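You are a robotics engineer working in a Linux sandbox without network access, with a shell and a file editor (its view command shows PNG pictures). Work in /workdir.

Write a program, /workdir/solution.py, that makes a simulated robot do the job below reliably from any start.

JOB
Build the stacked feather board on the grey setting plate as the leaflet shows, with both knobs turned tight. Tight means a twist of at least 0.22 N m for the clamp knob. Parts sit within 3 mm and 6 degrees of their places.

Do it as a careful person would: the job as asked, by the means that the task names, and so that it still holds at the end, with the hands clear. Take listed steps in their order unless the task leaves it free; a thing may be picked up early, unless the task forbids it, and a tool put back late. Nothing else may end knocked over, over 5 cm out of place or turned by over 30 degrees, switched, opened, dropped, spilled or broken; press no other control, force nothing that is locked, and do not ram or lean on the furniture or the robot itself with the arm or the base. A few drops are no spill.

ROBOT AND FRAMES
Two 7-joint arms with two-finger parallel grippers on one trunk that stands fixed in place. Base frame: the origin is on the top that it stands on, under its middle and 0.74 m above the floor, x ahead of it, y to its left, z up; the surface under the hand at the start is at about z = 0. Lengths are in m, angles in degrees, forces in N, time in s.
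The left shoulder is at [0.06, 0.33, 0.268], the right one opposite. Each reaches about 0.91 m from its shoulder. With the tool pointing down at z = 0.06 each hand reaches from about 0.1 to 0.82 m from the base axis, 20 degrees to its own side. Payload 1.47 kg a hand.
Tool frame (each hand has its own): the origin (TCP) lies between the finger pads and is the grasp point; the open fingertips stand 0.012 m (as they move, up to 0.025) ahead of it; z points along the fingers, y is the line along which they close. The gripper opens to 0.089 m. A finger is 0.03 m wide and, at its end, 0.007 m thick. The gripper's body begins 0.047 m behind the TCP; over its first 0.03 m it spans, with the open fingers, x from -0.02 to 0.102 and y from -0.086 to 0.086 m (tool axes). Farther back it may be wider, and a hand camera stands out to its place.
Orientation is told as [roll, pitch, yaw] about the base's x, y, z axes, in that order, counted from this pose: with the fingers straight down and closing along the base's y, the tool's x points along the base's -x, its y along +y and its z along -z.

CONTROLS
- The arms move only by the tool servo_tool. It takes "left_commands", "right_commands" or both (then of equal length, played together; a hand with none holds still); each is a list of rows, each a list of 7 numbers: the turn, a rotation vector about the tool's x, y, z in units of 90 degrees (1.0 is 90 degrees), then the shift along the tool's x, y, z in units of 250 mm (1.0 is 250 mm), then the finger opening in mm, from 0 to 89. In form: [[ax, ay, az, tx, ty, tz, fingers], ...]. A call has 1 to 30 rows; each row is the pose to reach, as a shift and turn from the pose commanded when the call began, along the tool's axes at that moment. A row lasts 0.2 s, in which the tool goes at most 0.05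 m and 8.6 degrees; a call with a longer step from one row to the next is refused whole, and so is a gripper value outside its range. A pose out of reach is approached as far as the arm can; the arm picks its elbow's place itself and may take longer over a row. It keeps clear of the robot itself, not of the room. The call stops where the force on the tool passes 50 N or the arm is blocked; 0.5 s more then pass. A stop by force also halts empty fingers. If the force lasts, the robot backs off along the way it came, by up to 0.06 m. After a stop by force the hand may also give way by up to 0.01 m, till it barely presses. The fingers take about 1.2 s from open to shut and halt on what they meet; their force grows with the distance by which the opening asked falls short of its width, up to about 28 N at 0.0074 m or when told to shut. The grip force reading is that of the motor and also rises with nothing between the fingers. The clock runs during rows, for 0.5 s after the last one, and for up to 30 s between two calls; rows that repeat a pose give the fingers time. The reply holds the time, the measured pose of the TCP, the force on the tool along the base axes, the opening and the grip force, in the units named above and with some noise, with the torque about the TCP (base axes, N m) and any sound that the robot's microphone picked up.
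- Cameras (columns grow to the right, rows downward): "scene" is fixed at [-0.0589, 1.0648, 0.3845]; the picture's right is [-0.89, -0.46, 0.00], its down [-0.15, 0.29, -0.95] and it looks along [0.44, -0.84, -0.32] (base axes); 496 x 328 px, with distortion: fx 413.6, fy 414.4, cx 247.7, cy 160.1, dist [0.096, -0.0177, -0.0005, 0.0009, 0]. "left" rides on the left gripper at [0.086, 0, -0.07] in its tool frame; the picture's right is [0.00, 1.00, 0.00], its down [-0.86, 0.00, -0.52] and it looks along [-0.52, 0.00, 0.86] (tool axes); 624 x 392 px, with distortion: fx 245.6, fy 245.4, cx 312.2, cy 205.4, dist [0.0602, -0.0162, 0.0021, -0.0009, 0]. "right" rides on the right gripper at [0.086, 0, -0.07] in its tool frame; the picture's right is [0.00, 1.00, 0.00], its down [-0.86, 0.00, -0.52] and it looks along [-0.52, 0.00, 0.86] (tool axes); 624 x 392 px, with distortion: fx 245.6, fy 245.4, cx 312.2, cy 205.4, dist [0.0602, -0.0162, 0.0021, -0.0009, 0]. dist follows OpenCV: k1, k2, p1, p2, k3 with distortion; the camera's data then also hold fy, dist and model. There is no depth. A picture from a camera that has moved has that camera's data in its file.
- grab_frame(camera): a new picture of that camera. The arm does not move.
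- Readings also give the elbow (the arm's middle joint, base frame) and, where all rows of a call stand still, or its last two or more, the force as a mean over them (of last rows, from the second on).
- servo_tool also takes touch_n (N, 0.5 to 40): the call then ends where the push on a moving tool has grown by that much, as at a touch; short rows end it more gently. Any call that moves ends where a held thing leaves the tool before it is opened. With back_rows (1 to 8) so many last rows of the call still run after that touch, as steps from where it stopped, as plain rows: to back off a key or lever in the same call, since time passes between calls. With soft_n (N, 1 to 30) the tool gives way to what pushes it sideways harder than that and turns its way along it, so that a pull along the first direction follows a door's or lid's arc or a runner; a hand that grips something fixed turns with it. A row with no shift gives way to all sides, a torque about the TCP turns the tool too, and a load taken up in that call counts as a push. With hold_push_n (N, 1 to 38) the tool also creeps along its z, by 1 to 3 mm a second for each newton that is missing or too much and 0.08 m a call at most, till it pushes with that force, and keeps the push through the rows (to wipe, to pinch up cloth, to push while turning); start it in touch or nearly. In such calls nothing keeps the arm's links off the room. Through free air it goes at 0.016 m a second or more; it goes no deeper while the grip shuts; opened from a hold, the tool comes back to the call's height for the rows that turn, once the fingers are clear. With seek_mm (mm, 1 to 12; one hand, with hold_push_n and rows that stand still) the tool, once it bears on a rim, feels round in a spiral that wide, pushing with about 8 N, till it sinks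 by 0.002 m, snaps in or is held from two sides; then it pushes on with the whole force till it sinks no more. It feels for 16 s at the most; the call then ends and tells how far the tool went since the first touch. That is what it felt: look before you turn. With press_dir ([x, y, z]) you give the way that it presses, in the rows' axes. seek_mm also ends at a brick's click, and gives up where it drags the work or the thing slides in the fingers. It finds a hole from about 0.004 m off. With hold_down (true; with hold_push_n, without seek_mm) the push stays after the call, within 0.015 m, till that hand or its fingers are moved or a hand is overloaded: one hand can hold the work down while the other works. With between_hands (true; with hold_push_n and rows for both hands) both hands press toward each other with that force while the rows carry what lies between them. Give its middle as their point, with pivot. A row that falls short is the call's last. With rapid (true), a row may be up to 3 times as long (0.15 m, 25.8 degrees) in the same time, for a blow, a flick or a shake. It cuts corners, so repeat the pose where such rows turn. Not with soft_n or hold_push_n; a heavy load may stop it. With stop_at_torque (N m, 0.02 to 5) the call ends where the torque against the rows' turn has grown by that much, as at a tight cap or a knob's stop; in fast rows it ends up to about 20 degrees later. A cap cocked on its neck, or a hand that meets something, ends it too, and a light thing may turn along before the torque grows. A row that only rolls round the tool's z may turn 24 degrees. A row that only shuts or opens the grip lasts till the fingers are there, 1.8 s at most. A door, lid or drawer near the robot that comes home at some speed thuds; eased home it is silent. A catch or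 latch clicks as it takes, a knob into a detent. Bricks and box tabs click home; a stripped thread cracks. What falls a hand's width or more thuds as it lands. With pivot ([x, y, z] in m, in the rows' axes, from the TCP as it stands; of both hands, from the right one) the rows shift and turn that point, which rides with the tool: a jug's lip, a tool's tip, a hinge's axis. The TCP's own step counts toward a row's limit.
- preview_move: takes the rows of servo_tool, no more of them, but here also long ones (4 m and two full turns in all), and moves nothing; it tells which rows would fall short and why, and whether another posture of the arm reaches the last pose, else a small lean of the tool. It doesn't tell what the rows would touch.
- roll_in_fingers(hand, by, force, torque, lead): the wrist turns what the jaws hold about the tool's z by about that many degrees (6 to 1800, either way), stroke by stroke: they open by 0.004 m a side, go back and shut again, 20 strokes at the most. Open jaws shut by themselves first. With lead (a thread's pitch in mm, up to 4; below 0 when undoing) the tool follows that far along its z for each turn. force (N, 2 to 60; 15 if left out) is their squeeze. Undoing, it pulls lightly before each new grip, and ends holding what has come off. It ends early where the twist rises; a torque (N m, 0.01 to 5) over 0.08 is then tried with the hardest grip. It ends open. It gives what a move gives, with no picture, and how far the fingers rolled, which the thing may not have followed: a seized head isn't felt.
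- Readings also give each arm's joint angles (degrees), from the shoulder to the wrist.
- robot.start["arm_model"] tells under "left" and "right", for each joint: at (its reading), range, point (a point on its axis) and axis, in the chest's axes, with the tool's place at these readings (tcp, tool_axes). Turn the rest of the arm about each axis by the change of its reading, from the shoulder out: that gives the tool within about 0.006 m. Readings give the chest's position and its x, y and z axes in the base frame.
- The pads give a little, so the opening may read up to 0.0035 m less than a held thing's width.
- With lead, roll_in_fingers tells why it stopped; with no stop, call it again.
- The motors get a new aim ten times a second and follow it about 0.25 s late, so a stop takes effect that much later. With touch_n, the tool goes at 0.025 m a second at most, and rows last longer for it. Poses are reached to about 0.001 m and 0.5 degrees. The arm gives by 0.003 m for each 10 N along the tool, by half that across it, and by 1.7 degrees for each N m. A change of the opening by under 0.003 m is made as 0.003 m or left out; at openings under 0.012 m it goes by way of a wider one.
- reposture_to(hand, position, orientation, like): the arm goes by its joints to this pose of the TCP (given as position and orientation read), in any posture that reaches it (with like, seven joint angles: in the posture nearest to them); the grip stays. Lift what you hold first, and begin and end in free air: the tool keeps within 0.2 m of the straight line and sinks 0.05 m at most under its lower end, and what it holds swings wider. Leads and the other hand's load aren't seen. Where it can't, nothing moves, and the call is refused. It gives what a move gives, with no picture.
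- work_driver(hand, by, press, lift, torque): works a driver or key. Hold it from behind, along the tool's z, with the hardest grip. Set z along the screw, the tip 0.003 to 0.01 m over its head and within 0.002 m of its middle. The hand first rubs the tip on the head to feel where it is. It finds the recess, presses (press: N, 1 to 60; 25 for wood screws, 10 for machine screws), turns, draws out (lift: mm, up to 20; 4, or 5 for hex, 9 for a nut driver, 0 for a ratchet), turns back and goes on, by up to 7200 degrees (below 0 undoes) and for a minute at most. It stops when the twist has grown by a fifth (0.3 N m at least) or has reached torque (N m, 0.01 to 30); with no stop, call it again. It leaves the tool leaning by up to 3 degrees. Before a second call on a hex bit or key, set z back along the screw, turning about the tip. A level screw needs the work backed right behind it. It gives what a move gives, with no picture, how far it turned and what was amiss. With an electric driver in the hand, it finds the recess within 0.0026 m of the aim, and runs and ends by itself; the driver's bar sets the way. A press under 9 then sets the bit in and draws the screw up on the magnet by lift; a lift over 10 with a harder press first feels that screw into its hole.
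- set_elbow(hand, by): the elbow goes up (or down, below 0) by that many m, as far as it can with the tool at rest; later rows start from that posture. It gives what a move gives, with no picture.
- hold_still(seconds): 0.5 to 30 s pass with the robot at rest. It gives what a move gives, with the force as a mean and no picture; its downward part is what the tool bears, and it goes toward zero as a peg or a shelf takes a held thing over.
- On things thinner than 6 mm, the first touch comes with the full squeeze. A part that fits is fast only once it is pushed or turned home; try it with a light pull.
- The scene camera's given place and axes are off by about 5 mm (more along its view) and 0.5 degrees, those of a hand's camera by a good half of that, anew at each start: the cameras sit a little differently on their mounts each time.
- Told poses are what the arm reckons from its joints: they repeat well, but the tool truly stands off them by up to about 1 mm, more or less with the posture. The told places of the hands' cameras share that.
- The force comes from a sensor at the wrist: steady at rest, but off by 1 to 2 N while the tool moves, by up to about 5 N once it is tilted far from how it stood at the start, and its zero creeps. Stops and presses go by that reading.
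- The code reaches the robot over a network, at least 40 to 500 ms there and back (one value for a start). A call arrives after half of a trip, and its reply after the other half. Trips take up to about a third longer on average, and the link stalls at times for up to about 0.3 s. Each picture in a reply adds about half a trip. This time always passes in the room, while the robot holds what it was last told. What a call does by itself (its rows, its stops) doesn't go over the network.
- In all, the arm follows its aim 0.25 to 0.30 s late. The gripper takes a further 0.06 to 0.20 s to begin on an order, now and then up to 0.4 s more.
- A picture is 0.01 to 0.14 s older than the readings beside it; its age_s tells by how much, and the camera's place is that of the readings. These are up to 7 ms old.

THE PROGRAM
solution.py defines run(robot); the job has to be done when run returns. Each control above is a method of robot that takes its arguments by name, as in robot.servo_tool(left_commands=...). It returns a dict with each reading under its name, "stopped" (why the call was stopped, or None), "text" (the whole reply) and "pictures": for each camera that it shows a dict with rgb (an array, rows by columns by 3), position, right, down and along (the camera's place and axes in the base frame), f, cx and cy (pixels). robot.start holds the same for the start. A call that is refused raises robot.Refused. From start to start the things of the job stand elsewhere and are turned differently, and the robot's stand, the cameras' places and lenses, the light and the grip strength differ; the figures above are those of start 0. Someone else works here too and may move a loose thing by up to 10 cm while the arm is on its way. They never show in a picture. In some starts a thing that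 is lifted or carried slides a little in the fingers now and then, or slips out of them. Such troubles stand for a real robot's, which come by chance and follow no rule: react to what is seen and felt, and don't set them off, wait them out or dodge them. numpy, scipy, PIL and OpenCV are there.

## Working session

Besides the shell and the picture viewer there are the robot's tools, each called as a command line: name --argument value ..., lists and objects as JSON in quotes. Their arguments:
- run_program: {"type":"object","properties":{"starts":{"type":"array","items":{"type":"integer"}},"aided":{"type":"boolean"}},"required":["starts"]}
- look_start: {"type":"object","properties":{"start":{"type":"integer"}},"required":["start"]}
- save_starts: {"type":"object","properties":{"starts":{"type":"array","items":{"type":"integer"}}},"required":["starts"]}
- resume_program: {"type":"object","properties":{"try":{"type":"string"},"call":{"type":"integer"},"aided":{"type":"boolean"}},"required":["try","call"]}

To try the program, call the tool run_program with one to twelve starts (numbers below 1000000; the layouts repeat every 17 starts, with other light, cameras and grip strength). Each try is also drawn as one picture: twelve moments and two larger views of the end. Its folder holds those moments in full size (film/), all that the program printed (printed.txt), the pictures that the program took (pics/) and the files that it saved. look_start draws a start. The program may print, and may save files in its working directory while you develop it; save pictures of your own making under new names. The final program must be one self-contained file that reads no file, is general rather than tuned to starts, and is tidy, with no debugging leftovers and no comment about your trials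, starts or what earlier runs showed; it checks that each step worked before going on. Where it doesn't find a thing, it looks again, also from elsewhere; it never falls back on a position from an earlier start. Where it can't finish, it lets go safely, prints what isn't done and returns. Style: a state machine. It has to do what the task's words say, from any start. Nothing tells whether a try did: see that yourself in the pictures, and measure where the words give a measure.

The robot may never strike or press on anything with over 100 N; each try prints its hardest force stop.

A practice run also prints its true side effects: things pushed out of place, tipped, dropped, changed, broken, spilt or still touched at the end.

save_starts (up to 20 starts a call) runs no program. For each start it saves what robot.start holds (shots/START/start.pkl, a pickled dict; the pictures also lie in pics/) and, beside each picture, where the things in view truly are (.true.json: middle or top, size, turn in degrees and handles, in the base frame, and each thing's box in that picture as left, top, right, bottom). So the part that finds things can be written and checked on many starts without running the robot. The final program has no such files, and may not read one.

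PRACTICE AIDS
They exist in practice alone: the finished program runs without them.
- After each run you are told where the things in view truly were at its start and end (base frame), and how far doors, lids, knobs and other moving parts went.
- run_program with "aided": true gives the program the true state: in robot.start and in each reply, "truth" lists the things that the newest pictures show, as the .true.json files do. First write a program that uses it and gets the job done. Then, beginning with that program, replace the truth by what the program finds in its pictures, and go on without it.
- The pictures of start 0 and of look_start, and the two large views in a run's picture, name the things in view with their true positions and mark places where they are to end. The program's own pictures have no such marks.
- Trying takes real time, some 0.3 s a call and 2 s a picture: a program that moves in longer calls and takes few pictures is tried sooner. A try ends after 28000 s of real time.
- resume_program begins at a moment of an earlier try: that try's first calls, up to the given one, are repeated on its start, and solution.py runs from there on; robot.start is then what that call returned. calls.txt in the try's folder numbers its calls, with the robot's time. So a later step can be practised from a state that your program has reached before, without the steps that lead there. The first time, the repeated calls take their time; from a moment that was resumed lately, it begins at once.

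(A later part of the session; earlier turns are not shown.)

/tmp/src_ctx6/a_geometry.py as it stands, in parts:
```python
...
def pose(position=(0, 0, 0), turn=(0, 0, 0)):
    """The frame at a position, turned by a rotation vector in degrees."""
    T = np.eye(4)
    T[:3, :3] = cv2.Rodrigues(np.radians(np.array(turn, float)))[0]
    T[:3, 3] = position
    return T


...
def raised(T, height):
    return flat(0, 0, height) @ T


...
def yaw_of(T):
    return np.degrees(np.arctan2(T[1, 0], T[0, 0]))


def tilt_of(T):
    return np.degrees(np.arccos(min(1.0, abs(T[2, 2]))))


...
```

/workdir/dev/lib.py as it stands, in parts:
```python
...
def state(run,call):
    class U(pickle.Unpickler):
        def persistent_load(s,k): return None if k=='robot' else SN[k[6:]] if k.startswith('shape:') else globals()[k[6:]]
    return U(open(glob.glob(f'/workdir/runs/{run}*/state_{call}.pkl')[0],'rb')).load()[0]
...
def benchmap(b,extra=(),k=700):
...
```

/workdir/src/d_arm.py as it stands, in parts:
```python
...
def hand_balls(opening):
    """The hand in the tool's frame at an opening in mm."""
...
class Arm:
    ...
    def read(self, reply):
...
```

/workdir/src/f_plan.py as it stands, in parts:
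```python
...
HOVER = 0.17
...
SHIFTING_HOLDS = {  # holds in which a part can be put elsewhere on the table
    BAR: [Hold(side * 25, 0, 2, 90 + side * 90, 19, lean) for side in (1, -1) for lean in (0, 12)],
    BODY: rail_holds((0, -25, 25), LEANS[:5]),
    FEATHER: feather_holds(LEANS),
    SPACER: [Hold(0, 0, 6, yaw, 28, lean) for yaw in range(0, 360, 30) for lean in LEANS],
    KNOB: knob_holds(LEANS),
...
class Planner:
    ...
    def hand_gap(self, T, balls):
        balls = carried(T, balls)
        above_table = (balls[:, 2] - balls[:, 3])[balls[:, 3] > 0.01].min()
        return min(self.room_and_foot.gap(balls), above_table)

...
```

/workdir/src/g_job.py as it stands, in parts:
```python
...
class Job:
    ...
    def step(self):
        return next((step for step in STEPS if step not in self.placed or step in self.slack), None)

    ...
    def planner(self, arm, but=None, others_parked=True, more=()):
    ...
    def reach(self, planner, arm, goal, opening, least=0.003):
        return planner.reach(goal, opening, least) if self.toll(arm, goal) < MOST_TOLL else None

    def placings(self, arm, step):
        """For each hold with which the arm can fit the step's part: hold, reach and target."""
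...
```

run_program --starts '[2,3,6,8,9,13,17,18,21,22,24,29]' --aided true

```text
start 2: the program ran to its end; ended at 224 s after 91 calls; force stops 0; side effects: none; picture: runs/033_start2/film.png
truly, at the start (base frame, m): mitre bar middle [0.437, 0.291, 0.045], turned -98.0 degrees; feather board body middle [0.14, 0.506, 0.01], turned -137.0 degrees; feather middle [0.499, 0.304, 0.008], turned -15.0 degrees; feather middle [0.213, 0.204, 0.008], turned -1.0 degrees; feather middle [0.356, 0.139, 0.008], turned -177.0 degrees; feather middle [0.559, -0.009, 0.008], turned -59.0 degrees; feather middle [0.203, -0.09, 0.008], turned -37.0 degrees; feather board body middle [0.386, 0.674, 0.01], turned -87.0 degrees; feather middle [0.527, -0.076, 0.008], turned -96.0 degrees; feather middle [0.368, 0.221, 0.008], turned 95.0 degrees; feather middle [0.489, 0.132, 0.008], turned -62.0 degrees; feather middle [0.422, 0.06, 0.008], turned -43.0 degrees; spacer middle [0.333, 0.002, 0.014], turned 90.0 degrees; spacer middle [0.589, 0.12, 0.014], turned -65.0 degrees; clamp knob middle [0.279, 0.111, 0.013], turned 18.0 degrees; clamp knob middle [0.432, -0.023, 0.013], turned -87.0 degrees
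truly, at the end (base frame, m): mitre bar middle [0.437, 0.291, 0.045], turned -98.0 degrees; feather board body middle [0.14, 0.506, 0.01], turned -137.0 degrees; feather middle [0.499, 0.304, 0.008], turned -15.0 degrees; feather middle [0.213, 0.204, 0.008], turned -1.0 degrees; feather middle [0.356, 0.139, 0.008], turned -177.0 degrees; feather middle [0.559, -0.009, 0.008], turned -59.0 degrees; feather middle [0.203, -0.09, 0.008], turned -37.0 degrees; feather board body middle [0.386, 0.674, 0.01], turned -87.0 degrees; feather middle [0.527, -0.076, 0.008], turned -96.0 degrees; feather middle [0.446, 0.338, 0.012], turned 165.0 degrees; feather middle [0.07, 0.189, 0.008], turned -80.0 degrees; feather middle [0.489, 0.132, 0.008], turned -62.0 degrees; feather middle [0.422, 0.06, 0.008], turned -43.0 degrees; spacer middle [0.333, 0.002, 0.014], turned 90.0 degrees; spacer middle [0.589, 0.12, 0.014], turned -65.0 degrees; clamp knob middle [0.279, 0.111, 0.013], turned 18.0 degrees

start 3: the program ran to its end; ended at 1039 s after 634 calls; force stops 0; side effects: none; picture: runs/033_start3/film.png
truly, at the start (base frame, m): mitre bar middle [0.448, 0.202, 0.045], turned -93.0 degrees; feather board body middle [0.229, 0.396, 0.01], turned 20.0 degrees; feather middle [0.507, 0.173, 0.008], turned 152.0 degrees; feather middle [0.108, -0.044, 0.008], turned -121.0 degrees; feather middle [0.255, -0.304, 0.008], turned 135.0 degrees; feather middle [0.259, -0.105, 0.008], turned -162.0 degrees; feather middle [0.614, -0.114, 0.008], turned -49.0 degrees; feather board body middle [0.418, 0.431, 0.01], turned -92.0 degrees; feather middle [0.51, -0.255, 0.008], turned 16.0 degrees; feather middle [0.342, -0.031, 0.008], turned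 31.0 degrees; feather middle [0.169, 0.234, 0.008], turned -84.0 degrees; feather middle [0.22, -0.006, 0.008], turned 143.0 degrees; feather middle [0.44, 0.043, 0.008], turned 104.0 degrees; spacer middle [0.5, 0.005, 0.014], turned 172.0 degrees; spacer middle [0.635, -0.05, 0.014], turned 173.0 degrees; clamp knob middle [0.429, -0.203, 0.013], turned 131.0 degrees
truly, at the end (base frame, m): mitre bar middle [0.35, 0.171, 0.053], turned -90.0 degrees; feather board body middle [0.343, 0.171, 0.074], turned -91.0 degrees; feather middle [0.291, 0.203, 0.076], turned -91.0 degrees; feather middle [0.289, 0.235, 0.029], turned -90.0 degrees; feather middle [0.29, 0.14, 0.076], turned -92.0 degrees; feather middle [0.289, 0.203, 0.029], turned -91.0 degrees; feather middle [0.289, 0.171, 0.029], turned -91.0 degrees; feather board body middle [0.343, 0.171, 0.028], turned -90.0 degrees; feather middle [0.289, 0.107, 0.029], turned -91.0 degrees; feather middle [0.289, 0.139, 0.029], turned -91.0 degrees; feather middle [0.289, 0.108, 0.076], turned -92.0 degrees; feather middle [0.291, 0.235, 0.076], turned -92.0 degrees; feather middle [0.29, 0.172, 0.076], turned -92.0 degrees; spacer middle [0.351, 0.249, 0.051], turned 172.0 degrees; spacer middle [0.35, 0.093, 0.051], turned -68.0 degrees; clamp knob middle [0.349, 0.093, 0.096], turned 137.0 degrees

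start 6: the program ran to its end; ended at 1197 s after 700 calls; force stops 0; side effects: none; picture: runs/033_start6/film.png
truly, at the start (base frame, m): mitre bar middle [0.425, 0.271, 0.045], turned -100.0 degrees; feather board body middle [0.153, 0.487, 0.01], turned -89.0 degrees; feather middle [0.246, -0.027, 0.008], turned -52.0 degrees; feather middle [0.136, 0.143, 0.008], turned 115.0 degrees; feather middle [0.184, -0.096, 0.008], turned -89.0 degrees; feather middle [0.265, 0.055, 0.008], turned -176.0 degrees; feather middle [0.546, -0.08, 0.008], turned -93.0 degrees; feather board body middle [0.361, 0.497, 0.01], turned 106.0 degrees; feather middle [0.168, 0.293, 0.008], turned -50.0 degrees; feather middle [0.142, 0.077, 0.008], turned -2.0 degrees; feather middle [0.381, -0.007, 0.008], turned -175.0 degrees; feather middle [0.266, -0.112, 0.008], turned -150.0 degrees; feather middle [0.325, -0.224, 0.008], turned 34.0 degrees; spacer middle [0.424, 0.119, 0.014], turned 169.0 degrees; spacer middle [0.091, -0.032, 0.014], turned -123.0 degrees; clamp knob middle [0.367, 0.083, 0.013], turned -35.0 degrees
truly, at the end (base frame, m): mitre bar middle [0.3, 0.22, 0.053], turned -90.0 degrees; feather board body middle [0.293, 0.219, 0.074], turned -90.0 degrees; feather middle [0.239, 0.219, 0.029], turned -90.0 degrees; feather middle [0.24, 0.187, 0.076], turned -90.0 degrees; feather middle [0.239, 0.282, 0.029], turned -90.0 degrees; feather middle [0.239, 0.283, 0.076], turned -90.0 degrees; feather middle [0.239, 0.155, 0.076], turned -91.0 degrees; feather board body middle [0.293, 0.219, 0.028], turned -89.0 degrees; feather middle [0.24, 0.251, 0.076], turned -90.0 degrees; feather middle [0.24, 0.154, 0.029], turned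 -90.0 degrees; feather middle [0.239, 0.187, 0.029], turned -90.0 degrees; feather middle [0.239, 0.251, 0.029], turned -90.0 degrees; feather middle [0.239, 0.219, 0.076], turned -91.0 degrees; spacer middle [0.3, 0.298, 0.051], turned 173.0 degrees; spacer middle [0.3, 0.141, 0.051], turned -124.0 degrees; clamp knob middle [0.299, 0.141, 0.096], turned -120.0 degrees

start 8: the program ran to its end; ended at 819 s after 530 calls; force stops 0; side effects: none; picture: runs/033_start8/film.png
truly, at the start (base frame, m): mitre bar middle [0.451, -0.015, 0.045], turned -79.0 degrees; feather middle [0.238, -0.186, 0.008], turned -128.0 degrees; feather middle [0.141, 0.03, 0.008], turned 175.0 degrees; feather middle [0.351, -0.328, 0.008], turned -86.0 degrees; feather middle [0.461, -0.216, 0.008], turned -34.0 degrees; feather board body middle [0.377, 0.203, 0.01], turned -41.0 degrees; feather middle [0.518, -0.335, 0.008], turned -42.0 degrees; feather middle [0.279, -0.268, 0.008], turned 102.0 degrees; feather middle [0.189, -0.429, 0.008], turned 126.0 degrees; feather middle [0.3, -0.398, 0.008], turned -175.0 degrees; spacer middle [0.454, -0.482, 0.014], turned -156.0 degrees; spacer middle [0.512, 0.041, 0.014], turned 81.0 degrees; clamp knob middle [0.425, -0.291, 0.013], turned -14.0 degrees; clamp knob middle [0.191, -0.337, 0.013], turned -14.0 degrees; feather board leaflet middle [0.644, -0.03, 0.133], turned -90.0 degrees; handle knob middle [0.33, -0.673, 0.076], turned -90.0 degrees
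truly, at the end (base frame, m): mitre bar middle [0.35, -0.03, 0.053], turned -90.0 degrees; feather board body middle [0.344, -0.03, 0.075], turned -90.0 degrees; feather middle [0.29, -0.095, 0.029], turned -91.0 degrees; feather middle [0.233, 0.067, 0.008], turned -171.0 degrees; feather middle [0.289, -0.063, 0.029], turned -91.0 degrees; feather middle [0.289, 0.001, 0.029], turned -91.0 degrees; feather middle [0.289, -0.031, 0.029], turned -91.0 degrees; feather board body middle [0.343, -0.031, 0.028], turned -90.0 degrees; feather middle [0.291, 0.034, 0.076], turned -91.0 degrees; feather middle [0.29, -0.03, 0.076], turned -91.0 degrees; feather middle [0.291, 0.002, 0.076], turned -91.0 degrees; feather middle [0.291, -0.062, 0.076], turned -91.0 degrees; feather middle [0.289, 0.033, 0.029], turned -91.0 degrees; spacer middle [0.351, -0.108, 0.051], turned -128.0 degrees; clamp knob middle [0.425, -0.291, 0.013], turned -14.0 degrees; clamp knob middle [0.191, -0.337, 0.013], turned -14.0 degrees

start 9: the program ran to its end; ended at 1298 s after 672 calls; force stops 0; side effects: none; picture: runs/033_start9/film.png
truly, at the start (base frame, m): mitre bar middle [0.457, 0.625, 0.045], turned -104.0 degrees; feather board body middle [0.119, 0.697, 0.01], turned -7.0 degrees; feather middle [0.224, 0.442, 0.008], turned 38.0 degrees; feather middle [0.324, 0.223, 0.008], turned -24.0 degrees; feather middle [0.098, 0.422, 0.008], turned -44.0 degrees; feather middle [0.302, 0.373, 0.008], turned 17.0 degrees; feather middle [0.141, 0.257, 0.008], turned 157.0 degrees; feather board body middle [0.411, 0.842, 0.01], turned -86.0 degrees; feather middle [0.501, 0.322, 0.008], turned 21.0 degrees; feather middle [0.398, 0.196, 0.008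], turned -173.0 degrees; feather middle [0.407, 0.335, 0.008], turned 151.0 degrees; feather middle [0.241, 0.118, 0.008], turned 139.0 degrees; spacer middle [0.437, 0.418, 0.014], turned 41.0 degrees; spacer middle [0.492, 0.466, 0.014], turned -158.0 degrees; clamp knob middle [0.475, 0.219, 0.013], turned 9.0 degrees; clamp knob middle [0.586, 0.204, 0.013], turned 136.0 degrees
truly, at the end (base frame, m): mitre bar middle [0.35, 0.57, 0.053], turned -90.0 degrees; feather board body middle [0.343, 0.571, 0.074], turned -90.0 degrees; feather middle [0.289, 0.603, 0.076], turned -91.0 degrees; feather middle [0.29, 0.539, 0.029], turned -91.0 degrees; feather middle [0.289, 0.539, 0.076], turned -91.0 degrees; feather middle [0.289, 0.507, 0.029], turned -91.0 degrees; feather middle [0.289, 0.507, 0.076], turned -91.0 degrees; feather board body middle [0.343, 0.571, 0.028], turned -90.0 degrees; feather middle [0.289, 0.635, 0.076], turned -91.0 degrees; feather middle [0.29, 0.635, 0.029], turned -91.0 degrees; feather middle [0.29, 0.571, 0.029], turned -91.0 degrees; feather middle [0.289, 0.571, 0.076], turned -91.0 degrees; feather middle [0.29, 0.603, 0.029], turned -91.0 degrees; spacer middle [0.35, 0.648, 0.051], turned -129.0 degrees; clamp knob middle [0.35, 0.493, 0.096], turned 25.0 degrees; clamp knob middle [0.349, 0.649, 0.096], turned 170.0 degrees

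start 13: the program ran to its end; ended at 842 s after 436 calls; force stops 0; side effects: none; picture: runs/033_start13/film.png
truly, at the start (base frame, m): mitre bar middle [0.423, 0.236, 0.045], turned -102.0 degrees; feather board body middle [0.125, 0.485, 0.01], turned 10.0 degrees; feather middle [0.108, 0.152, 0.008], turned -64.0 degrees; feather middle [0.175, -0.22, 0.008], turned 75.0 degrees; feather middle [0.171, -0.02, 0.008], turned -107.0 degrees; feather middle [0.355, 0.058, 0.008], turned 122.0 degrees; feather middle [0.437, -0.247, 0.008], turned -105.0 degrees; feather board body middle [0.378, 0.497, 0.01], turned 178.0 degrees; feather middle [0.13, 0.051, 0.008], turned -42.0 degrees; feather middle [0.19, 0.213, 0.008], turned -125.0 degrees; feather middle [0.26, -0.034, 0.008], turned -4.0 degrees; feather middle [0.373, -0.149, 0.008], turned -115.0 degrees; feather middle [0.259, -0.218, 0.008], turned 57.0 degrees; spacer middle [0.428, 0.089, 0.014], turned -159.0 degrees; spacer middle [0.326, -0.005, 0.014], turned -128.0 degrees; clamp knob middle [0.338, -0.083, 0.013], turned -85.0 degrees
truly, at the end (base frame, m): mitre bar middle [0.3, 0.22, 0.053], turned -90.0 degrees; feather board body middle [0.292, 0.219, 0.075], turned -90.0 degrees; feather middle [0.108, 0.152, 0.008], turned -64.0 degrees; feather middle [0.175, -0.22, 0.008], turned 75.0 degrees; feather middle [0.239, 0.284, 0.029], turned -91.0 degrees; feather middle [0.355, 0.058, 0.008], turned 122.0 degrees; feather middle [0.239, 0.188, 0.029], turned -91.0 degrees; feather board body middle [0.293, 0.22, 0.028], turned -90.0 degrees; feather middle [0.239, 0.22, 0.029], turned -91.0 degrees; feather middle [0.238, 0.283, 0.076], turned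 -91.0 degrees; feather middle [0.239, 0.156, 0.029], turned -90.0 degrees; feather middle [0.239, 0.252, 0.029], turned -91.0 degrees; feather middle [0.238, 0.25, 0.078], turned -90.0 degrees; spacer middle [0.301, 0.298, 0.051], turned -132.0 degrees; spacer middle [0.3, 0.142, 0.051], turned -98.0 degrees; clamp knob middle [0.338, -0.083, 0.013], turned -85.0 degrees

start 17: the program ran to its end; ended at 1063 s after 650 calls; force stops 0; side effects: none; picture: runs/033_start17/film.png
truly, at the start (base frame, m): mitre bar middle [0.441, 0.225, 0.045], turned -91.0 degrees; feather board body middle [0.232, 0.51, 0.01], turned -99.0 degrees; feather middle [0.392, -0.022, 0.008], turned 152.0 degrees; feather middle [0.503, 0.154, 0.008], turned -108.0 degrees; feather middle [0.339, 0.053, 0.008], turned -179.0 degrees; feather middle [0.137, -0.213, 0.008], turned 116.0 degrees; feather middle [0.188, 0.163, 0.008], turned -107.0 degrees; feather board body middle [0.433, 0.463, 0.01], turned 103.0 degrees; feather middle [0.055, -0.098, 0.008], turned 60.0 degrees; feather middle [0.417, 0.066, 0.008], turned -73.0 degrees; feather middle [0.187, 0.038, 0.008], turned 179.0 degrees; feather middle [0.27, -0.006, 0.008], turned 37.0 degrees; feather middle [0.498, -0.102, 0.008], turned 166.0 degrees; spacer middle [0.224, 0.242, 0.014], turned -171.0 degrees; spacer middle [0.488, 0.292, 0.014], turned -143.0 degrees; clamp knob middle [0.324, -0.211, 0.013], turned 79.0 degrees
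truly, at the end (base frame, m): mitre bar middle [0.35, 0.22, 0.053], turned -90.0 degrees; feather board body middle [0.343, 0.22, 0.074], turned -90.0 degrees; feather middle [0.289, 0.252, 0.076], turned -90.0 degrees; feather middle [0.288, 0.284, 0.029], turned -90.0 degrees; feather middle [0.289, 0.156, 0.029], turned -91.0 degrees; feather middle [0.29, 0.156, 0.076], turned -91.0 degrees; feather middle [0.288, 0.252, 0.029], turned -91.0 degrees; feather board body middle [0.343, 0.22, 0.028], turned -90.0 degrees; feather middle [0.289, 0.188, 0.076], turned -91.0 degrees; feather middle [0.289, 0.22, 0.029], turned -91.0 degrees; feather middle [0.289, 0.22, 0.076], turned -91.0 degrees; feather middle [0.289, 0.283, 0.076], turned -90.0 degrees; feather middle [0.289, 0.188, 0.029], turned -91.0 degrees; spacer middle [0.35, 0.298, 0.051], turned -143.0 degrees; spacer middle [0.35, 0.142, 0.051], turned -142.0 degrees; clamp knob middle [0.35, 0.299, 0.096], turned 93.0 degrees

start 18: the program ran to its end; ended at 1141 s after 694 calls; force stops 0; side effects: none; picture: runs/033_start18/film.png
truly, at the start (base frame, m): mitre bar middle [0.463, 0.31, 0.045], turned -85.0 degrees; feather board body middle [0.219, 0.496, 0.01], turned 37.0 degrees; feather middle [0.522, -0.13, 0.008], turned 85.0 degrees; feather middle [0.211, 0.354, 0.008], turned -71.0 degrees; feather middle [0.343, 0.042, 0.008], turned 68.0 degrees; feather middle [0.473, -0.05, 0.008], turned 174.0 degrees; feather middle [0.224, -0.089, 0.008], turned -52.0 degrees; feather board body middle [0.415, 0.524, 0.01], turned -99.0 degrees; feather middle [0.317, -0.138, 0.008], turned 16.0 degrees; feather middle [0.482, 0.14, 0.008], turned 166.0 degrees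; feather middle [0.207, 0.106, 0.008], turned -24.0 degrees; feather middle [0.619, 0.044, 0.008], turned 129.0 degrees; feather middle [0.389, -0.078, 0.008], turned -178.0 degrees; spacer middle [0.446, 0.014, 0.014], turned 41.0 degrees; spacer middle [0.417, 0.078, 0.014], turned 53.0 degrees; clamp knob middle [0.161, 0.233, 0.013], turned -126.0 degrees
truly, at the end (base frame, m): mitre bar middle [0.35, 0.27, 0.053], turned -90.0 degrees; feather board body middle [0.343, 0.269, 0.074], turned -90.0 degrees; feather middle [0.289, 0.268, 0.076], turned -88.0 degrees; feather middle [0.289, 0.206, 0.029], turned -91.0 degrees; feather middle [0.289, 0.3, 0.076], turned -89.0 degrees; feather middle [0.289, 0.27, 0.029], turned -91.0 degrees; feather middle [0.289, 0.334, 0.029], turned -91.0 degrees; feather board body middle [0.342, 0.27, 0.028], turned -90.0 degrees; feather middle [0.288, 0.332, 0.076], turned -88.0 degrees; feather middle [0.289, 0.236, 0.076], turned -89.0 degrees; feather middle [0.289, 0.238, 0.029], turned -90.0 degrees; feather middle [0.29, 0.204, 0.076], turned -89.0 degrees; feather middle [0.289, 0.302, 0.029], turned -91.0 degrees; spacer middle [0.35, 0.192, 0.051], turned 39.0 degrees; spacer middle [0.35, 0.347, 0.051], turned 85.0 degrees; clamp knob middle [0.349, 0.191, 0.096], turned -116.0 degrees

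start 21: the program ran to its end; ended at 1555 s after 908 calls; force stops 0; side effects: none; picture: runs/033_start21/film.png
truly, at the start (base frame, m): mitre bar middle [0.438, 0.093, 0.045], turned -88.0 degrees; feather board body middle [0.207, 0.284, 0.01], turned 89.0 degrees; feather middle [0.492, -0.024, 0.008], turned -2.0 degrees; feather middle [0.102, -0.17, 0.008], turned -18.0 degrees; feather middle [0.222, 0.058, 0.008], turned -162.0 degrees; feather middle [0.237, -0.123, 0.008], turned -57.0 degrees; feather middle [0.211, -0.205, 0.008], turned 53.0 degrees; feather board body middle [0.38, 0.386, 0.01], turned 67.0 degrees; feather middle [0.497, 0.087, 0.008], turned 171.0 degrees; feather middle [0.292, -0.36, 0.008], turned -10.0 degrees; feather middle [0.427, -0.349, 0.008], turned -103.0 degrees; feather middle [0.296, -0.216, 0.008], turned -126.0 degrees; feather middle [0.327, -0.113, 0.008], turned -106.0 degrees; spacer middle [0.545, -0.306, 0.014], turned -4.0 degrees; spacer middle [0.362, -0.221, 0.014], turned 114.0 degrees; clamp knob middle [0.461, -0.112, 0.013], turned 70.0 degrees
truly, at the end (base frame, m): mitre bar middle [0.35, 0.12, 0.053], turned -90.0 degrees; feather board body middle [0.342, 0.12, 0.074], turned -90.0 degrees; feather middle [0.29, 0.087, 0.029], turned -91.0 degrees; feather middle [0.289, 0.087, 0.076], turned -90.0 degrees; feather middle [0.29, 0.12, 0.029], turned -91.0 degrees; feather middle [0.288, 0.055, 0.076], turned -91.0 degrees; feather middle [0.289, 0.184, 0.076], turned -91.0 degrees; feather board body middle [0.343, 0.12, 0.028], turned -90.0 degrees; feather middle [0.289, 0.056, 0.029], turned -91.0 degrees; feather middle [0.289, 0.12, 0.076], turned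 -92.0 degrees; feather middle [0.289, 0.151, 0.076], turned -91.0 degrees; feather middle [0.29, 0.184, 0.029], turned -91.0 degrees; feather middle [0.289, 0.152, 0.029], turned -91.0 degrees; spacer middle [0.35, 0.042, 0.051], turned 37.0 degrees; spacer middle [0.35, 0.198, 0.051], turned 145.0 degrees; clamp knob middle [0.351, 0.199, 0.096], turned 61.0 degrees

start 22: the program ran to its end; ended at 1221 s after 766 calls; force stops 0; side effects: none; picture: runs/033_start22/film.png
truly, at the start (base frame, m): mitre bar middle [0.459, 0.478, 0.045], turned -93.0 degrees; feather board body middle [0.2, 0.742, 0.01], turned -53.0 degrees; feather middle [0.121, 0.465, 0.008], turned -122.0 degrees; feather middle [0.265, 0.216, 0.008], turned -87.0 degrees; feather middle [0.346, 0.116, 0.008], turned -137.0 degrees; feather middle [0.202, 0.362, 0.008], turned -2.0 degrees; feather middle [0.102, 0.201, 0.008], turned -34.0 degrees; feather board body middle [0.539, 0.783, 0.01], turned -19.0 degrees; feather middle [0.205, 0.045, 0.008], turned -29.0 degrees; feather middle [0.374, 0.243, 0.008], turned 179.0 degrees; feather middle [0.464, 0.124, 0.008], turned 97.0 degrees; feather middle [0.54, 0.172, 0.008], turned -154.0 degrees; feather middle [0.469, 0.3, 0.008], turned -89.0 degrees; spacer middle [0.499, 0.617, 0.014], turned -9.0 degrees; spacer middle [0.3, 0.31, 0.014], turned 46.0 degrees; clamp knob middle [0.516, 0.045, 0.013], turned 60.0 degrees
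truly, at the end (base frame, m): mitre bar middle [0.35, 0.47, 0.053], turned -90.0 degrees; feather board body middle [0.343, 0.469, 0.028], turned -90.0 degrees; feather middle [0.289, 0.502, 0.076], turned -91.0 degrees; feather middle [0.289, 0.534, 0.076], turned -91.0 degrees; feather middle [0.289, 0.501, 0.029], turned -91.0 degrees; feather middle [0.289, 0.438, 0.076], turned -91.0 degrees; feather middle [0.289, 0.405, 0.076], turned -91.0 degrees; feather board body middle [0.343, 0.47, 0.074], turned -90.0 degrees; feather middle [0.289, 0.405, 0.029], turned -91.0 degrees; feather middle [0.289, 0.437, 0.029], turned -91.0 degrees; feather middle [0.289, 0.469, 0.076], turned -91.0 degrees; feather middle [0.289, 0.533, 0.029], turned -91.0 degrees; feather middle [0.289, 0.469, 0.029], turned -91.0 degrees; spacer middle [0.35, 0.391, 0.051], turned -35.0 degrees; spacer middle [0.35, 0.548, 0.051], turned 76.0 degrees; clamp knob middle [0.35, 0.549, 0.096], turned 92.0 degrees

start 24: the program ran to its end; ended at 1050 s after 654 calls; force stops 0; side effects: none; picture: runs/033_start24/film.png
truly, at the start (base frame, m): mitre bar middle [0.489, 0.125, 0.045], turned -84.0 degrees; feather board body middle [0.264, 0.364, 0.01], turned -91.0 degrees; feather middle [0.173, 0.087, 0.008], turned 98.0 degrees; feather middle [0.288, -0.166, 0.008], turned 32.0 degrees; feather middle [0.24, -0.063, 0.008], turned 42.0 degrees; feather middle [0.546, -0.328, 0.008], turned -157.0 degrees; feather middle [0.328, -0.261, 0.008], turned 109.0 degrees; feather board body middle [0.421, 0.406, 0.01], turned -105.0 degrees; feather middle [0.435, -0.249, 0.008], turned -58.0 degrees; feather middle [0.494, -0.141, 0.008], turned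 -41.0 degrees; feather middle [0.35, -0.093, 0.008], turned 103.0 degrees; feather middle [0.478, -0.022, 0.008], turned -15.0 degrees; feather middle [0.527, -0.25, 0.008], turned -49.0 degrees; spacer middle [0.17, 0.018, 0.014], turned -114.0 degrees; spacer middle [0.157, -0.161, 0.014], turned 149.0 degrees; clamp knob middle [0.397, -0.16, 0.013], turned 17.0 degrees
truly, at the end (base frame, m): mitre bar middle [0.35, 0.12, 0.053], turned -90.0 degrees; feather board body middle [0.343, 0.12, 0.074], turned -90.0 degrees; feather middle [0.289, 0.183, 0.076], turned -90.0 degrees; feather middle [0.289, 0.088, 0.029], turned -91.0 degrees; feather middle [0.289, 0.056, 0.076], turned -91.0 degrees; feather middle [0.289, 0.12, 0.076], turned -91.0 degrees; feather middle [0.288, 0.055, 0.029], turned -91.0 degrees; feather board body middle [0.343, 0.119, 0.028], turned -90.0 degrees; feather middle [0.289, 0.183, 0.029], turned -91.0 degrees; feather middle [0.289, 0.151, 0.029], turned -91.0 degrees; feather middle [0.289, 0.152, 0.076], turned -91.0 degrees; feather middle [0.289, 0.119, 0.029], turned -91.0 degrees; feather middle [0.289, 0.088, 0.076], turned -91.0 degrees; spacer middle [0.35, 0.042, 0.051], turned -53.0 degrees; spacer middle [0.351, 0.197, 0.051], turned 178.0 degrees; clamp knob middle [0.351, 0.198, 0.096], turned 29.0 degrees

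start 29: the program ran to its end; ended at 923 s after 530 calls; force stops 0; side effects: none; picture: runs/033_start29/film.png
truly, at the start (base frame, m): mitre bar middle [0.392, 0.235, 0.045], turned -87.0 degrees; feather board body middle [0.213, 0.482, 0.01], turned -124.0 degrees; feather middle [0.074, 0.071, 0.008], turned 48.0 degrees; feather middle [0.376, -0.024, 0.008], turned 151.0 degrees; feather middle [0.125, -0.1, 0.008], turned -119.0 degrees; feather middle [0.23, -0.07, 0.008], turned 122.0 degrees; feather middle [0.179, -0.223, 0.008], turned 104.0 degrees; feather board body middle [0.401, 0.504, 0.01], turned -102.0 degrees; feather middle [0.403, -0.132, 0.008], turned 57.0 degrees; feather middle [0.269, 0.053, 0.008], turned 138.0 degrees; feather middle [0.607, -0.052, 0.008], turned 103.0 degrees; feather middle [0.479, -0.063, 0.008], turned -153.0 degrees; feather middle [0.307, -0.14, 0.008], turned -139.0 degrees; spacer middle [0.178, 0.237, 0.014], turned -163.0 degrees; spacer middle [0.364, 0.045, 0.014], turned 46.0 degrees; clamp knob middle [0.455, 0.208, 0.013], turned -155.0 degrees
truly, at the end (base frame, m): mitre bar middle [0.3, 0.221, 0.053], turned -90.0 degrees; feather board body middle [0.294, 0.221, 0.075], turned -90.0 degrees; feather middle [0.24, 0.22, 0.076], turned -90.0 degrees; feather middle [0.24, 0.284, 0.076], turned -90.0 degrees; feather middle [0.24, 0.22, 0.029], turned -91.0 degrees; feather middle [0.24, 0.156, 0.029], turned -91.0 degrees; feather middle [0.24, 0.189, 0.076], turned -91.0 degrees; feather board body middle [0.293, 0.22, 0.028], turned -90.0 degrees; feather middle [0.24, 0.188, 0.029], turned -91.0 degrees; feather middle [0.24, 0.252, 0.076], turned -91.0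 degrees; feather middle [0.607, -0.052, 0.008], turned 103.0 degrees; feather middle [0.239, 0.252, 0.029], turned -91.0 degrees; feather middle [0.24, 0.284, 0.029], turned -91.0 degrees; spacer middle [0.301, 0.142, 0.051], turned -100.0 degrees; spacer middle [0.301, 0.299, 0.051], turned 78.0 degrees; clamp knob middle [0.455, 0.208, 0.013], turned -155.0 degrees
```

```bash
cd /workdir; ./fl 033
```

```text
== 033_start13
  1x line_up: the spacer has slid in the fingers
  1x check: the feather is not in its seat
  7x choose: no feather can be brought to its seat
  1x Not done: feather, feather, feather, feather, knob, knob
== 033_start17
  1x approach: the right arm has no clear route
  1x The feather board is built.
== 033_start18
  1x lower: the feather stops short of its seat
  1x take: the feather has been moved
  1x approach: the right arm has no clear route
  1x The feather board is built.
== 033_start2
  1x carry: the left arm was stopped (the held thing left the tool
  7x choose: no mitre bar can be brought to its seat
  1x Not done: mitre bar, body, feather, feather, feather, feather, feather, spacer, spacer, body, feather, feather, feather, feather, 
== 033_start21
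  2x carry: the left arm was stopped (the held thing left the tool
  1x approach: the feather is not where it was
  1x carry: the right arm has no clear route
  1x line_up: the feather has slid in the fingers
  1x take: the left hand was stopped (the held thing left the tool
  1x choose: no feather can be brought to its seat
  1x The feather board is built.
== 033_start22
  1x take: the spacer has been moved
  1x take: the feather is out of reach this way
  1x approach: the left arm has no clear route
  3x approach: the feather is not where it was
  1x The feather board is built.
== 033_start24
  1x take: the spacer has been moved
  1x The feather board is built.
== 033_start29
  1x take: the feather has been moved
  1x approach: the right arm could not bring the feather to its place
  1x take: the feather is out of reach this way
  7x choose: no feather can be brought to its seat
  1x Not done: feather, knob, knob
== 033_start3
  1x The feather board is built.
== 033_start6
  2x approach: the right arm could not bring the feather to its place
  1x take: the feather has been moved
  1x The feather board is built.
== 033_start8
  1x line_up: the feather does not go in
  1x take: the feather has been moved
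  7x choose: no feather can be brought to its seat
  1x Not done: feather, knob, knob
== 033_start9
  1x take: the feather has been moved
  1x The feather board is built.
```

```bash
cd /workdir; ./lg 033_start2/ "^\[|^   see" | head -30; ./lg 033_start8 "^\[|^   see|^   gap|^   close" | tail -42; ./lg 033_start13 "^\[|^   see|^   gap|^   close" | tail -28;  ./lg 033_start29 "^\[|^   see|^   gap|^   close" | tail -32
```

```text
== /workdir/runs/033_start2/cal_left.pkl
== /workdir/runs/033_start2/calls.txt
== /workdir/runs/033_start2/film
== /workdir/runs/033_start2/film.png
== /workdir/runs/033_start2/log.txt
== /workdir/runs/033_start2/pics
== /workdir/runs/033_start2/printed.txt
== /workdir/runs/033_start2/solution.py
== /workdir/runs/033_start2/state_25.pkl
== /workdir/runs/033_start2/state_38.pkl
== /workdir/runs/033_start2/state_42.pkl
== /workdir/runs/033_start2/state_55.pkl
== /workdir/runs/033_start2/state_61.pkl
== /workdir/runs/033_start2/state_67.pkl
== /workdir/runs/033_start2/state_73.pkl
== /workdir/runs/033_start2/state_79.pkl
== /workdir/runs/033_start2/state_85.pkl
== /workdir/runs/033_start2/state_91.pkl
== /workdir/runs/033_start2/survey.pkl
== /workdir/runs/033_start2/views.pkl
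 (0, 78.0) spacer [455. -484.] right [-21. -5. 0. 132. 0. 52. -21.] gap 28 lean 0 0 
 base [0.44 -0.11 -0.15] -0.0 0.25 1.00 held [-0.63 -0.07] 0.49 0.83
 enter (0, 0) [-0.07 -0.23 -4.6 ] [0. -0.1 0.3] False
 check body [0.09 -0.72] 0.2 0.54 0.96 check spacer [0.07 0.48] -0.0 0.49 1.00
 (1, 0) body [194. 186.] right [103. 19. -35. 106. 13. 59. 161.] gap 40 lean 0 0 
 base [0. -0. 0.] -0.0 0.00 0.00 held [-0.8 0.45] 0.47 0.64
 enter (0, 0) [-0.18 -0.13 -3.94] [-0.2 -0.1 0. ] False
 check body [0.16 0.81] -0.0 0.79 0.97
 (1, -56.0) feather [199. -11.] left [65. -19. 0. 146. 0. 53. -50.] gap 14 lean 0 0 
take: the feather has been moved
 (1, -56.0) feather [163. -137.] left [79. 10. 0. 115. 0. 55. 157.] gap 15 lean 0 0 
 base [0.48 0.59 0.17] 0.1 0.49 0.75 held [0.22 0.44] 0.78 0.82
 enter (0, 0) [-0.21 0.34 -4.5 ] [0.1 0.1 0. ] False
 check body [0.25 0.69] -0.1 0.57 0.84 check feather [-0.41 -0.43] 0.1 0.69 0.90
 (1, -24.0) feather [267. -264.] left [69. 38. 0. 74. 0. 69. -128.] gap 29 lean 0 0 
 base [0.09 0.73 0.32] 0.2 0.57 0.77 held [0.54 0.44] 0.78 0.86
 enter (0, 0) [-0.18 -0.04 -4.79] [-0.3 -0.1 0.2] False
 check body [0.15 0.7 ] -0.1 0.60 0.76 check feather [0.17 0.1 ] 0.1 0.69 0.98
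 (1, 8.0) feather [532. -331.] right [-1. -0. 0. 127. 0. 53. -21.] gap 36 lean 0 0 
 base [0.15 -0.22 0.42] 0.1 0.58 0.74 held [0.1 0.24] 0.81 0.73
 enter (0, 0) [-0.14 -0.05 -4.56] [0.2 0.1 -0.1] False
 check body [0.02 0.64] -0.0 0.64 0.90 check feather [-0.01 0.2 ] 0.3 0.68 0.99
 None feather [177. -430.] right [-13. -34. 2. 160. -19. 90. -26.] gap 17 lean 40 40 
 set down [-0.12 0.02 0.32] False gap 16.4
 (1, 40.0) feather [300. -220.] right [21. -45. -0. 164. -0. 62. -40.] gap 27 lean 0 0 
 base [0.28 -0.01 0.21] -0.0 0.58 0.77 held [0.17 0.2 ] 0.81 0.73
 enter (0, 0) [-0.26 0.22 -4.16] [-0.3 0.3 -0.3] False
 check body [0.1 0.42] -0.1 0.68 0.92 check feather [-0.16 1.17] 0.6 0.67 0.97
choose: no feather can be brought to its seat
 fallen []
choose: no feather can be brought to its seat
 fallen []
choose: no feather can be brought to its seat
 fallen []
choose: no feather can be brought to its seat
 fallen []
choose: no feather can be brought to its seat
 fallen []
choose: no feather can be brought to its seat
 fallen []
choose: no feather can be brought to its seat
Not done: feather, knob, knob
 (1, 0) body [259. 600.] left [-50. -28. -0. 153. -0. 55. -50.] gap 41 lean 0 0 
 base [-0.39 -0.96 0.19] -0.1 0.09 0.39 held [0.39 0.19] 0.57 0.78
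 enter (0, 0) [-0.75 0.2 -4.46] [0.1 0.1 -0.3] False
 check body [-0.28 -0.94] 0.2 0.82 1.00
 (1, -56.0) feather [399. 380.] left [-11. -19. -0. 146. 14. 56. 70.] gap 24 lean 12 12 
 base [0.64 -1.6 -0.44] -0.3 0.42 0.71 held [-0.06 -0.18] 0.78 0.67
 enter (0, 0) [0.49 0.05 -3.62] [-0.6 0.3 1.5] False
 lowered [0.01 -0.28 3.81] [0.6 -0.4 0. ] True
 check body [1.18 -1.38] 0.2 0.42 0.76 check feather [-0.22 0.81] 0.3 0.67 1.00
 (1, -24.0) feather [253. -205.] left [38. 22. 36. 106. -21. 45. -159.] gap 37 lean 12 12 
 base [0.34 -0.34 -0.05] -0.1 0.50 0.68 held [0.19 -0.1 ] 0.78 0.65
 enter (0, 0) [0.75 -0.15 -2.17] [0. 0.8 0.3] True
 base [0.74 0.06 0.1 ] -0.0 0.50 0.74 held [0.09 -0.02] 0.78 0.69
 enter (0, 0) [-0.69 0.16 -4.34] [-0.4 0.2 1.4] False
 lowered [-1.24 0.18 5.44] [-0.8 0.3 0.9] True
 check body [1.57 -1.98] -0.2 0.50 0.72 check feather [-0.64 -3.3 ] 1.1 0.75 0.39
check: the feather is not in its seat
 fallen [(0.26, 0.68)]
 fallen [(0.33, 0.51)]
 lies [239.77 251.19 79.23] [0.24 -0.48 -0.85] [([0.238, 0.25, 0.078], 26)]
choose: no feather can be brought to its seat
choose: no feather can be brought to its seat
choose: no feather can be brought to its seat
choose: no feather can be brought to its seat
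choose: no feather can be brought to its seat
choose: no feather can be brought to its seat
choose: no feather can be brought to its seat
Not done: feather, feather, feather, feather, knob, knob
 (1, -24.0) feather [256. 49.] left [57. -21. 1. 149. -15. 50. -95.] gap 11 lean 12 12 
 base [0.52 -1.48 0.2 ] -0.1 0.51 0.69 held [-0.27 -0.19] 0.76 0.73
 enter (0, 0) [0.61 -0.08 -3.24] [-0.9 0.6 2.1] False
 check body [-0.5 2.3] 0.1 0.50 0.79 check feather [0.2 0.15] 0.3 0.69 1.00
 (1, 8.0) feather [70. 85.] left [52. -61. 38. 167. 37. 59. 168.] gap 11 lean 12 12 
take: the feather is out of reach this way
 None feather [71. 85.] right [39. 2. 51. 124. -6. 69. -15.] gap 15 lean 15 15 
 set down [-0.05 0.05 -0.3 ] False gap 8.1
 (1, 8.0) feather [280. -1.] right [56. -15. 0. 143. 0. 52. -4.] gap 36 lean 0 0 
 base [0.74 -1.5 0.57] -0.0 0.64 0.73 held [0.46 0.55] 0.79 0.72
 enter (0, 0) [-0.2 -0.42 -3.76] [0. 0.4 0. ] False
 check body [-0.28 0.72] 0.1 0.68 0.80 check feather [0.39 -0.02] 0.6 0.68 0.93
 None feather [167. -219.] left [72. 30. -1. 86. 13. 74. 51.] gap 14 lean 15 15 
 set down [-0.05 0.45 0.7 ] True gap 8.1
 (1, 40.0) feather [280. 0.] right [56. -15. 0. 142. 0. 52. -4.] gap 36 lean 0 0 
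 base [0.8 -0.11 0.84] 0.0 0.62 0.74 held [0.55 0.51] 0.79 0.72
 enter (0, 0) [0.19 0.04 -4.46] [0.1 0.3 0.1] False
 check body [-0.42 0.78] 0.0 0.71 0.82 check feather [0.12 0.68] 1.0 0.68 0.98
choose: no feather can be brought to its seat
 fallen []
choose: no feather can be brought to its seat
 fallen []
choose: no feather can be brought to its seat
 fallen []
choose: no feather can be brought to its seat
 fallen []
choose: no feather can be brought to its seat
 fallen []
choose: no feather can be brought to its seat
 fallen []
choose: no feather can be brought to its seat
Not done: feather, knob, knobgrep: /workdir/runs/033_start2/cal_left.pkl/log.txt: Not a directory
grep: /workdir/runs/033_start2/calls.txt/log.txt: Not a directory
grep: /workdir/runs/033_start2/film/log.txt: No such file or directory
grep: /workdir/runs/033_start2/film.png/log.txt: Not a directory
grep: /workdir/runs/033_start2/log.txt/log.txt: Not a directory
grep: /workdir/runs/033_start2/pics/log.txt: No such file or directory
grep: /workdir/runs/033_start2/printed.txt/log.txt: Not a directory
grep: /workdir/runs/033_start2/solution.py/log.txt: Not a directory
grep: /workdir/runs/033_start2/state_25.pkl/log.txt: Not a directory
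grep: /workdir/runs/033_start2/state_38.pkl/log.txt: Not a directory
grep: /workdir/runs/033_start2/state_42.pkl/log.txt: Not a directory
grep: /workdir/runs/033_start2/state_55.pkl/log.txt: Not a directory
grep: /workdir/runs/033_start2/state_61.pkl/log.txt: Not a directory
grep: /workdir/runs/033_start2/state_67.pkl/log.txt: Not a directory
grep: /workdir/runs/033_start2/state_73.pkl/log.txt: Not a directory
grep: /workdir/runs/033_start2/state_79.pkl/log.txt: Not a directory
grep: /workdir/runs/033_start2/state_85.pkl/log.txt: Not a directory
grep: /workdir/runs/033_start2/state_91.pkl/log.txt: Not a directory
grep: /workdir/runs/033_start2/survey.pkl/log.txt: Not a directory
grep: /workdir/runs/033_start2/views.pkl/log.txt: Not a directory
```

```bash
cd /workdir; sed -i 's#/workdir/runs/$1\*#$(ls -d /workdir/runs/$1 2>/dev/null || ls -d /workdir/runs/$1*)#' lg fl; ./lg 033_start2 "^\[|^   see" | head -30; for s in 8 29; do grep "^\[" runs/033_start$s/log.txt | tail -22 | head -3; done
cat > dev/x13.py <<'E'
exec(open('/workdir/dev/lib.py').read())
def debug_state(*a): pass
run=sys.argv[1]; j=state(run,sys.argv[2]); step=j.step; print(step.shape.name,step[1:])
parts=[p for p in j.bench.loose if p.shape is step.shape]
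print([(p.pose[:2,3].round(3),round(yaw_of(p.pose)),p.fallen) for p in parts],[(a.hand,T[:3,3].round(3),w) for a,T,w in j.setbacks])
for a in j.crew:
    print(a.hand,'placings',[(r.joints.round(),r.strained) for h,r,t in j.placings(a,step)])
    for part in parts:
        pl=j.planner(a,part)
        for h in SHIFTING_HOLDS[step.shape]:
            g=part.pose@h.frame; gap=min(pl.hand_gap(raised(g,s*max(HOVER-g[2,3],0.06)),hand_balls(h.opening)) for s in (0,0.05,0.1,0.2,0.35,0.5,0.75,1))
            print('%d/%d/%s'%(tilt_of(g),gap*1000,'' if gap<0.003 else pl.reach(g,h.opening) is not None),end=' ')
        print()
cv2.imwrite('/workdir/v/'+sys.argv[3]+'.png',benchmap(j.bench,[p.pose[:3,3] for p in parts]))
E
```

```text
== /workdir/runs/033_start2
calibrated left 10 [85.9 3.02 -71.48] [334.66 369.43] -90.12 0.96
{'mitre bar': 1, 'body': 2, 'feather': 10, 'spacer': 2, 'knob': 2}
 None feather [356. 227.] left [20. -21. -0. 148. -0. 53. -5.] gap 11 lean 0 0 
 close [0. -0.3] 0.1 0.92 1.00
 gap 8.0 [0.44 -0.17 -0.16]
carry: the left arm was stopped (stopped (left hand): the held thing left the tool; the commanded pose is now the measured one)
 fallen [(0.66, 0.85), (0.6, 0.82), (0.5, 0.84)]
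 fallen [(0.6, 0.75), (0.45, 0.8)]
 lies [443.24 338.03 11.82] [-0.9 0.44 -0.01] [([0.446, 0.338, 0.012], 90)]
choose: no mitre bar can be brought to its seat
 fallen []
choose: no mitre bar can be brought to its seat
 fallen []
choose: no mitre bar can be brought to its seat
 fallen []
choose: no mitre bar can be brought to its seat
 fallen []
choose: no mitre bar can be brought to its seat
 fallen []
choose: no mitre bar can be brought to its seat
 fallen []
choose: no mitre bar can be brought to its seat
Not done: mitre bar, body, feather, feather, feather, feather, feather, spacer, spacer, body, feather, feather, feather, feather, feather, k
[choose call 421 t 636]
[choose call 449 t 676]
[choose call 471 t 710]
[choose call 415 t 721]
[choose call 442 t 764]
[choose call 465 t 805]
```

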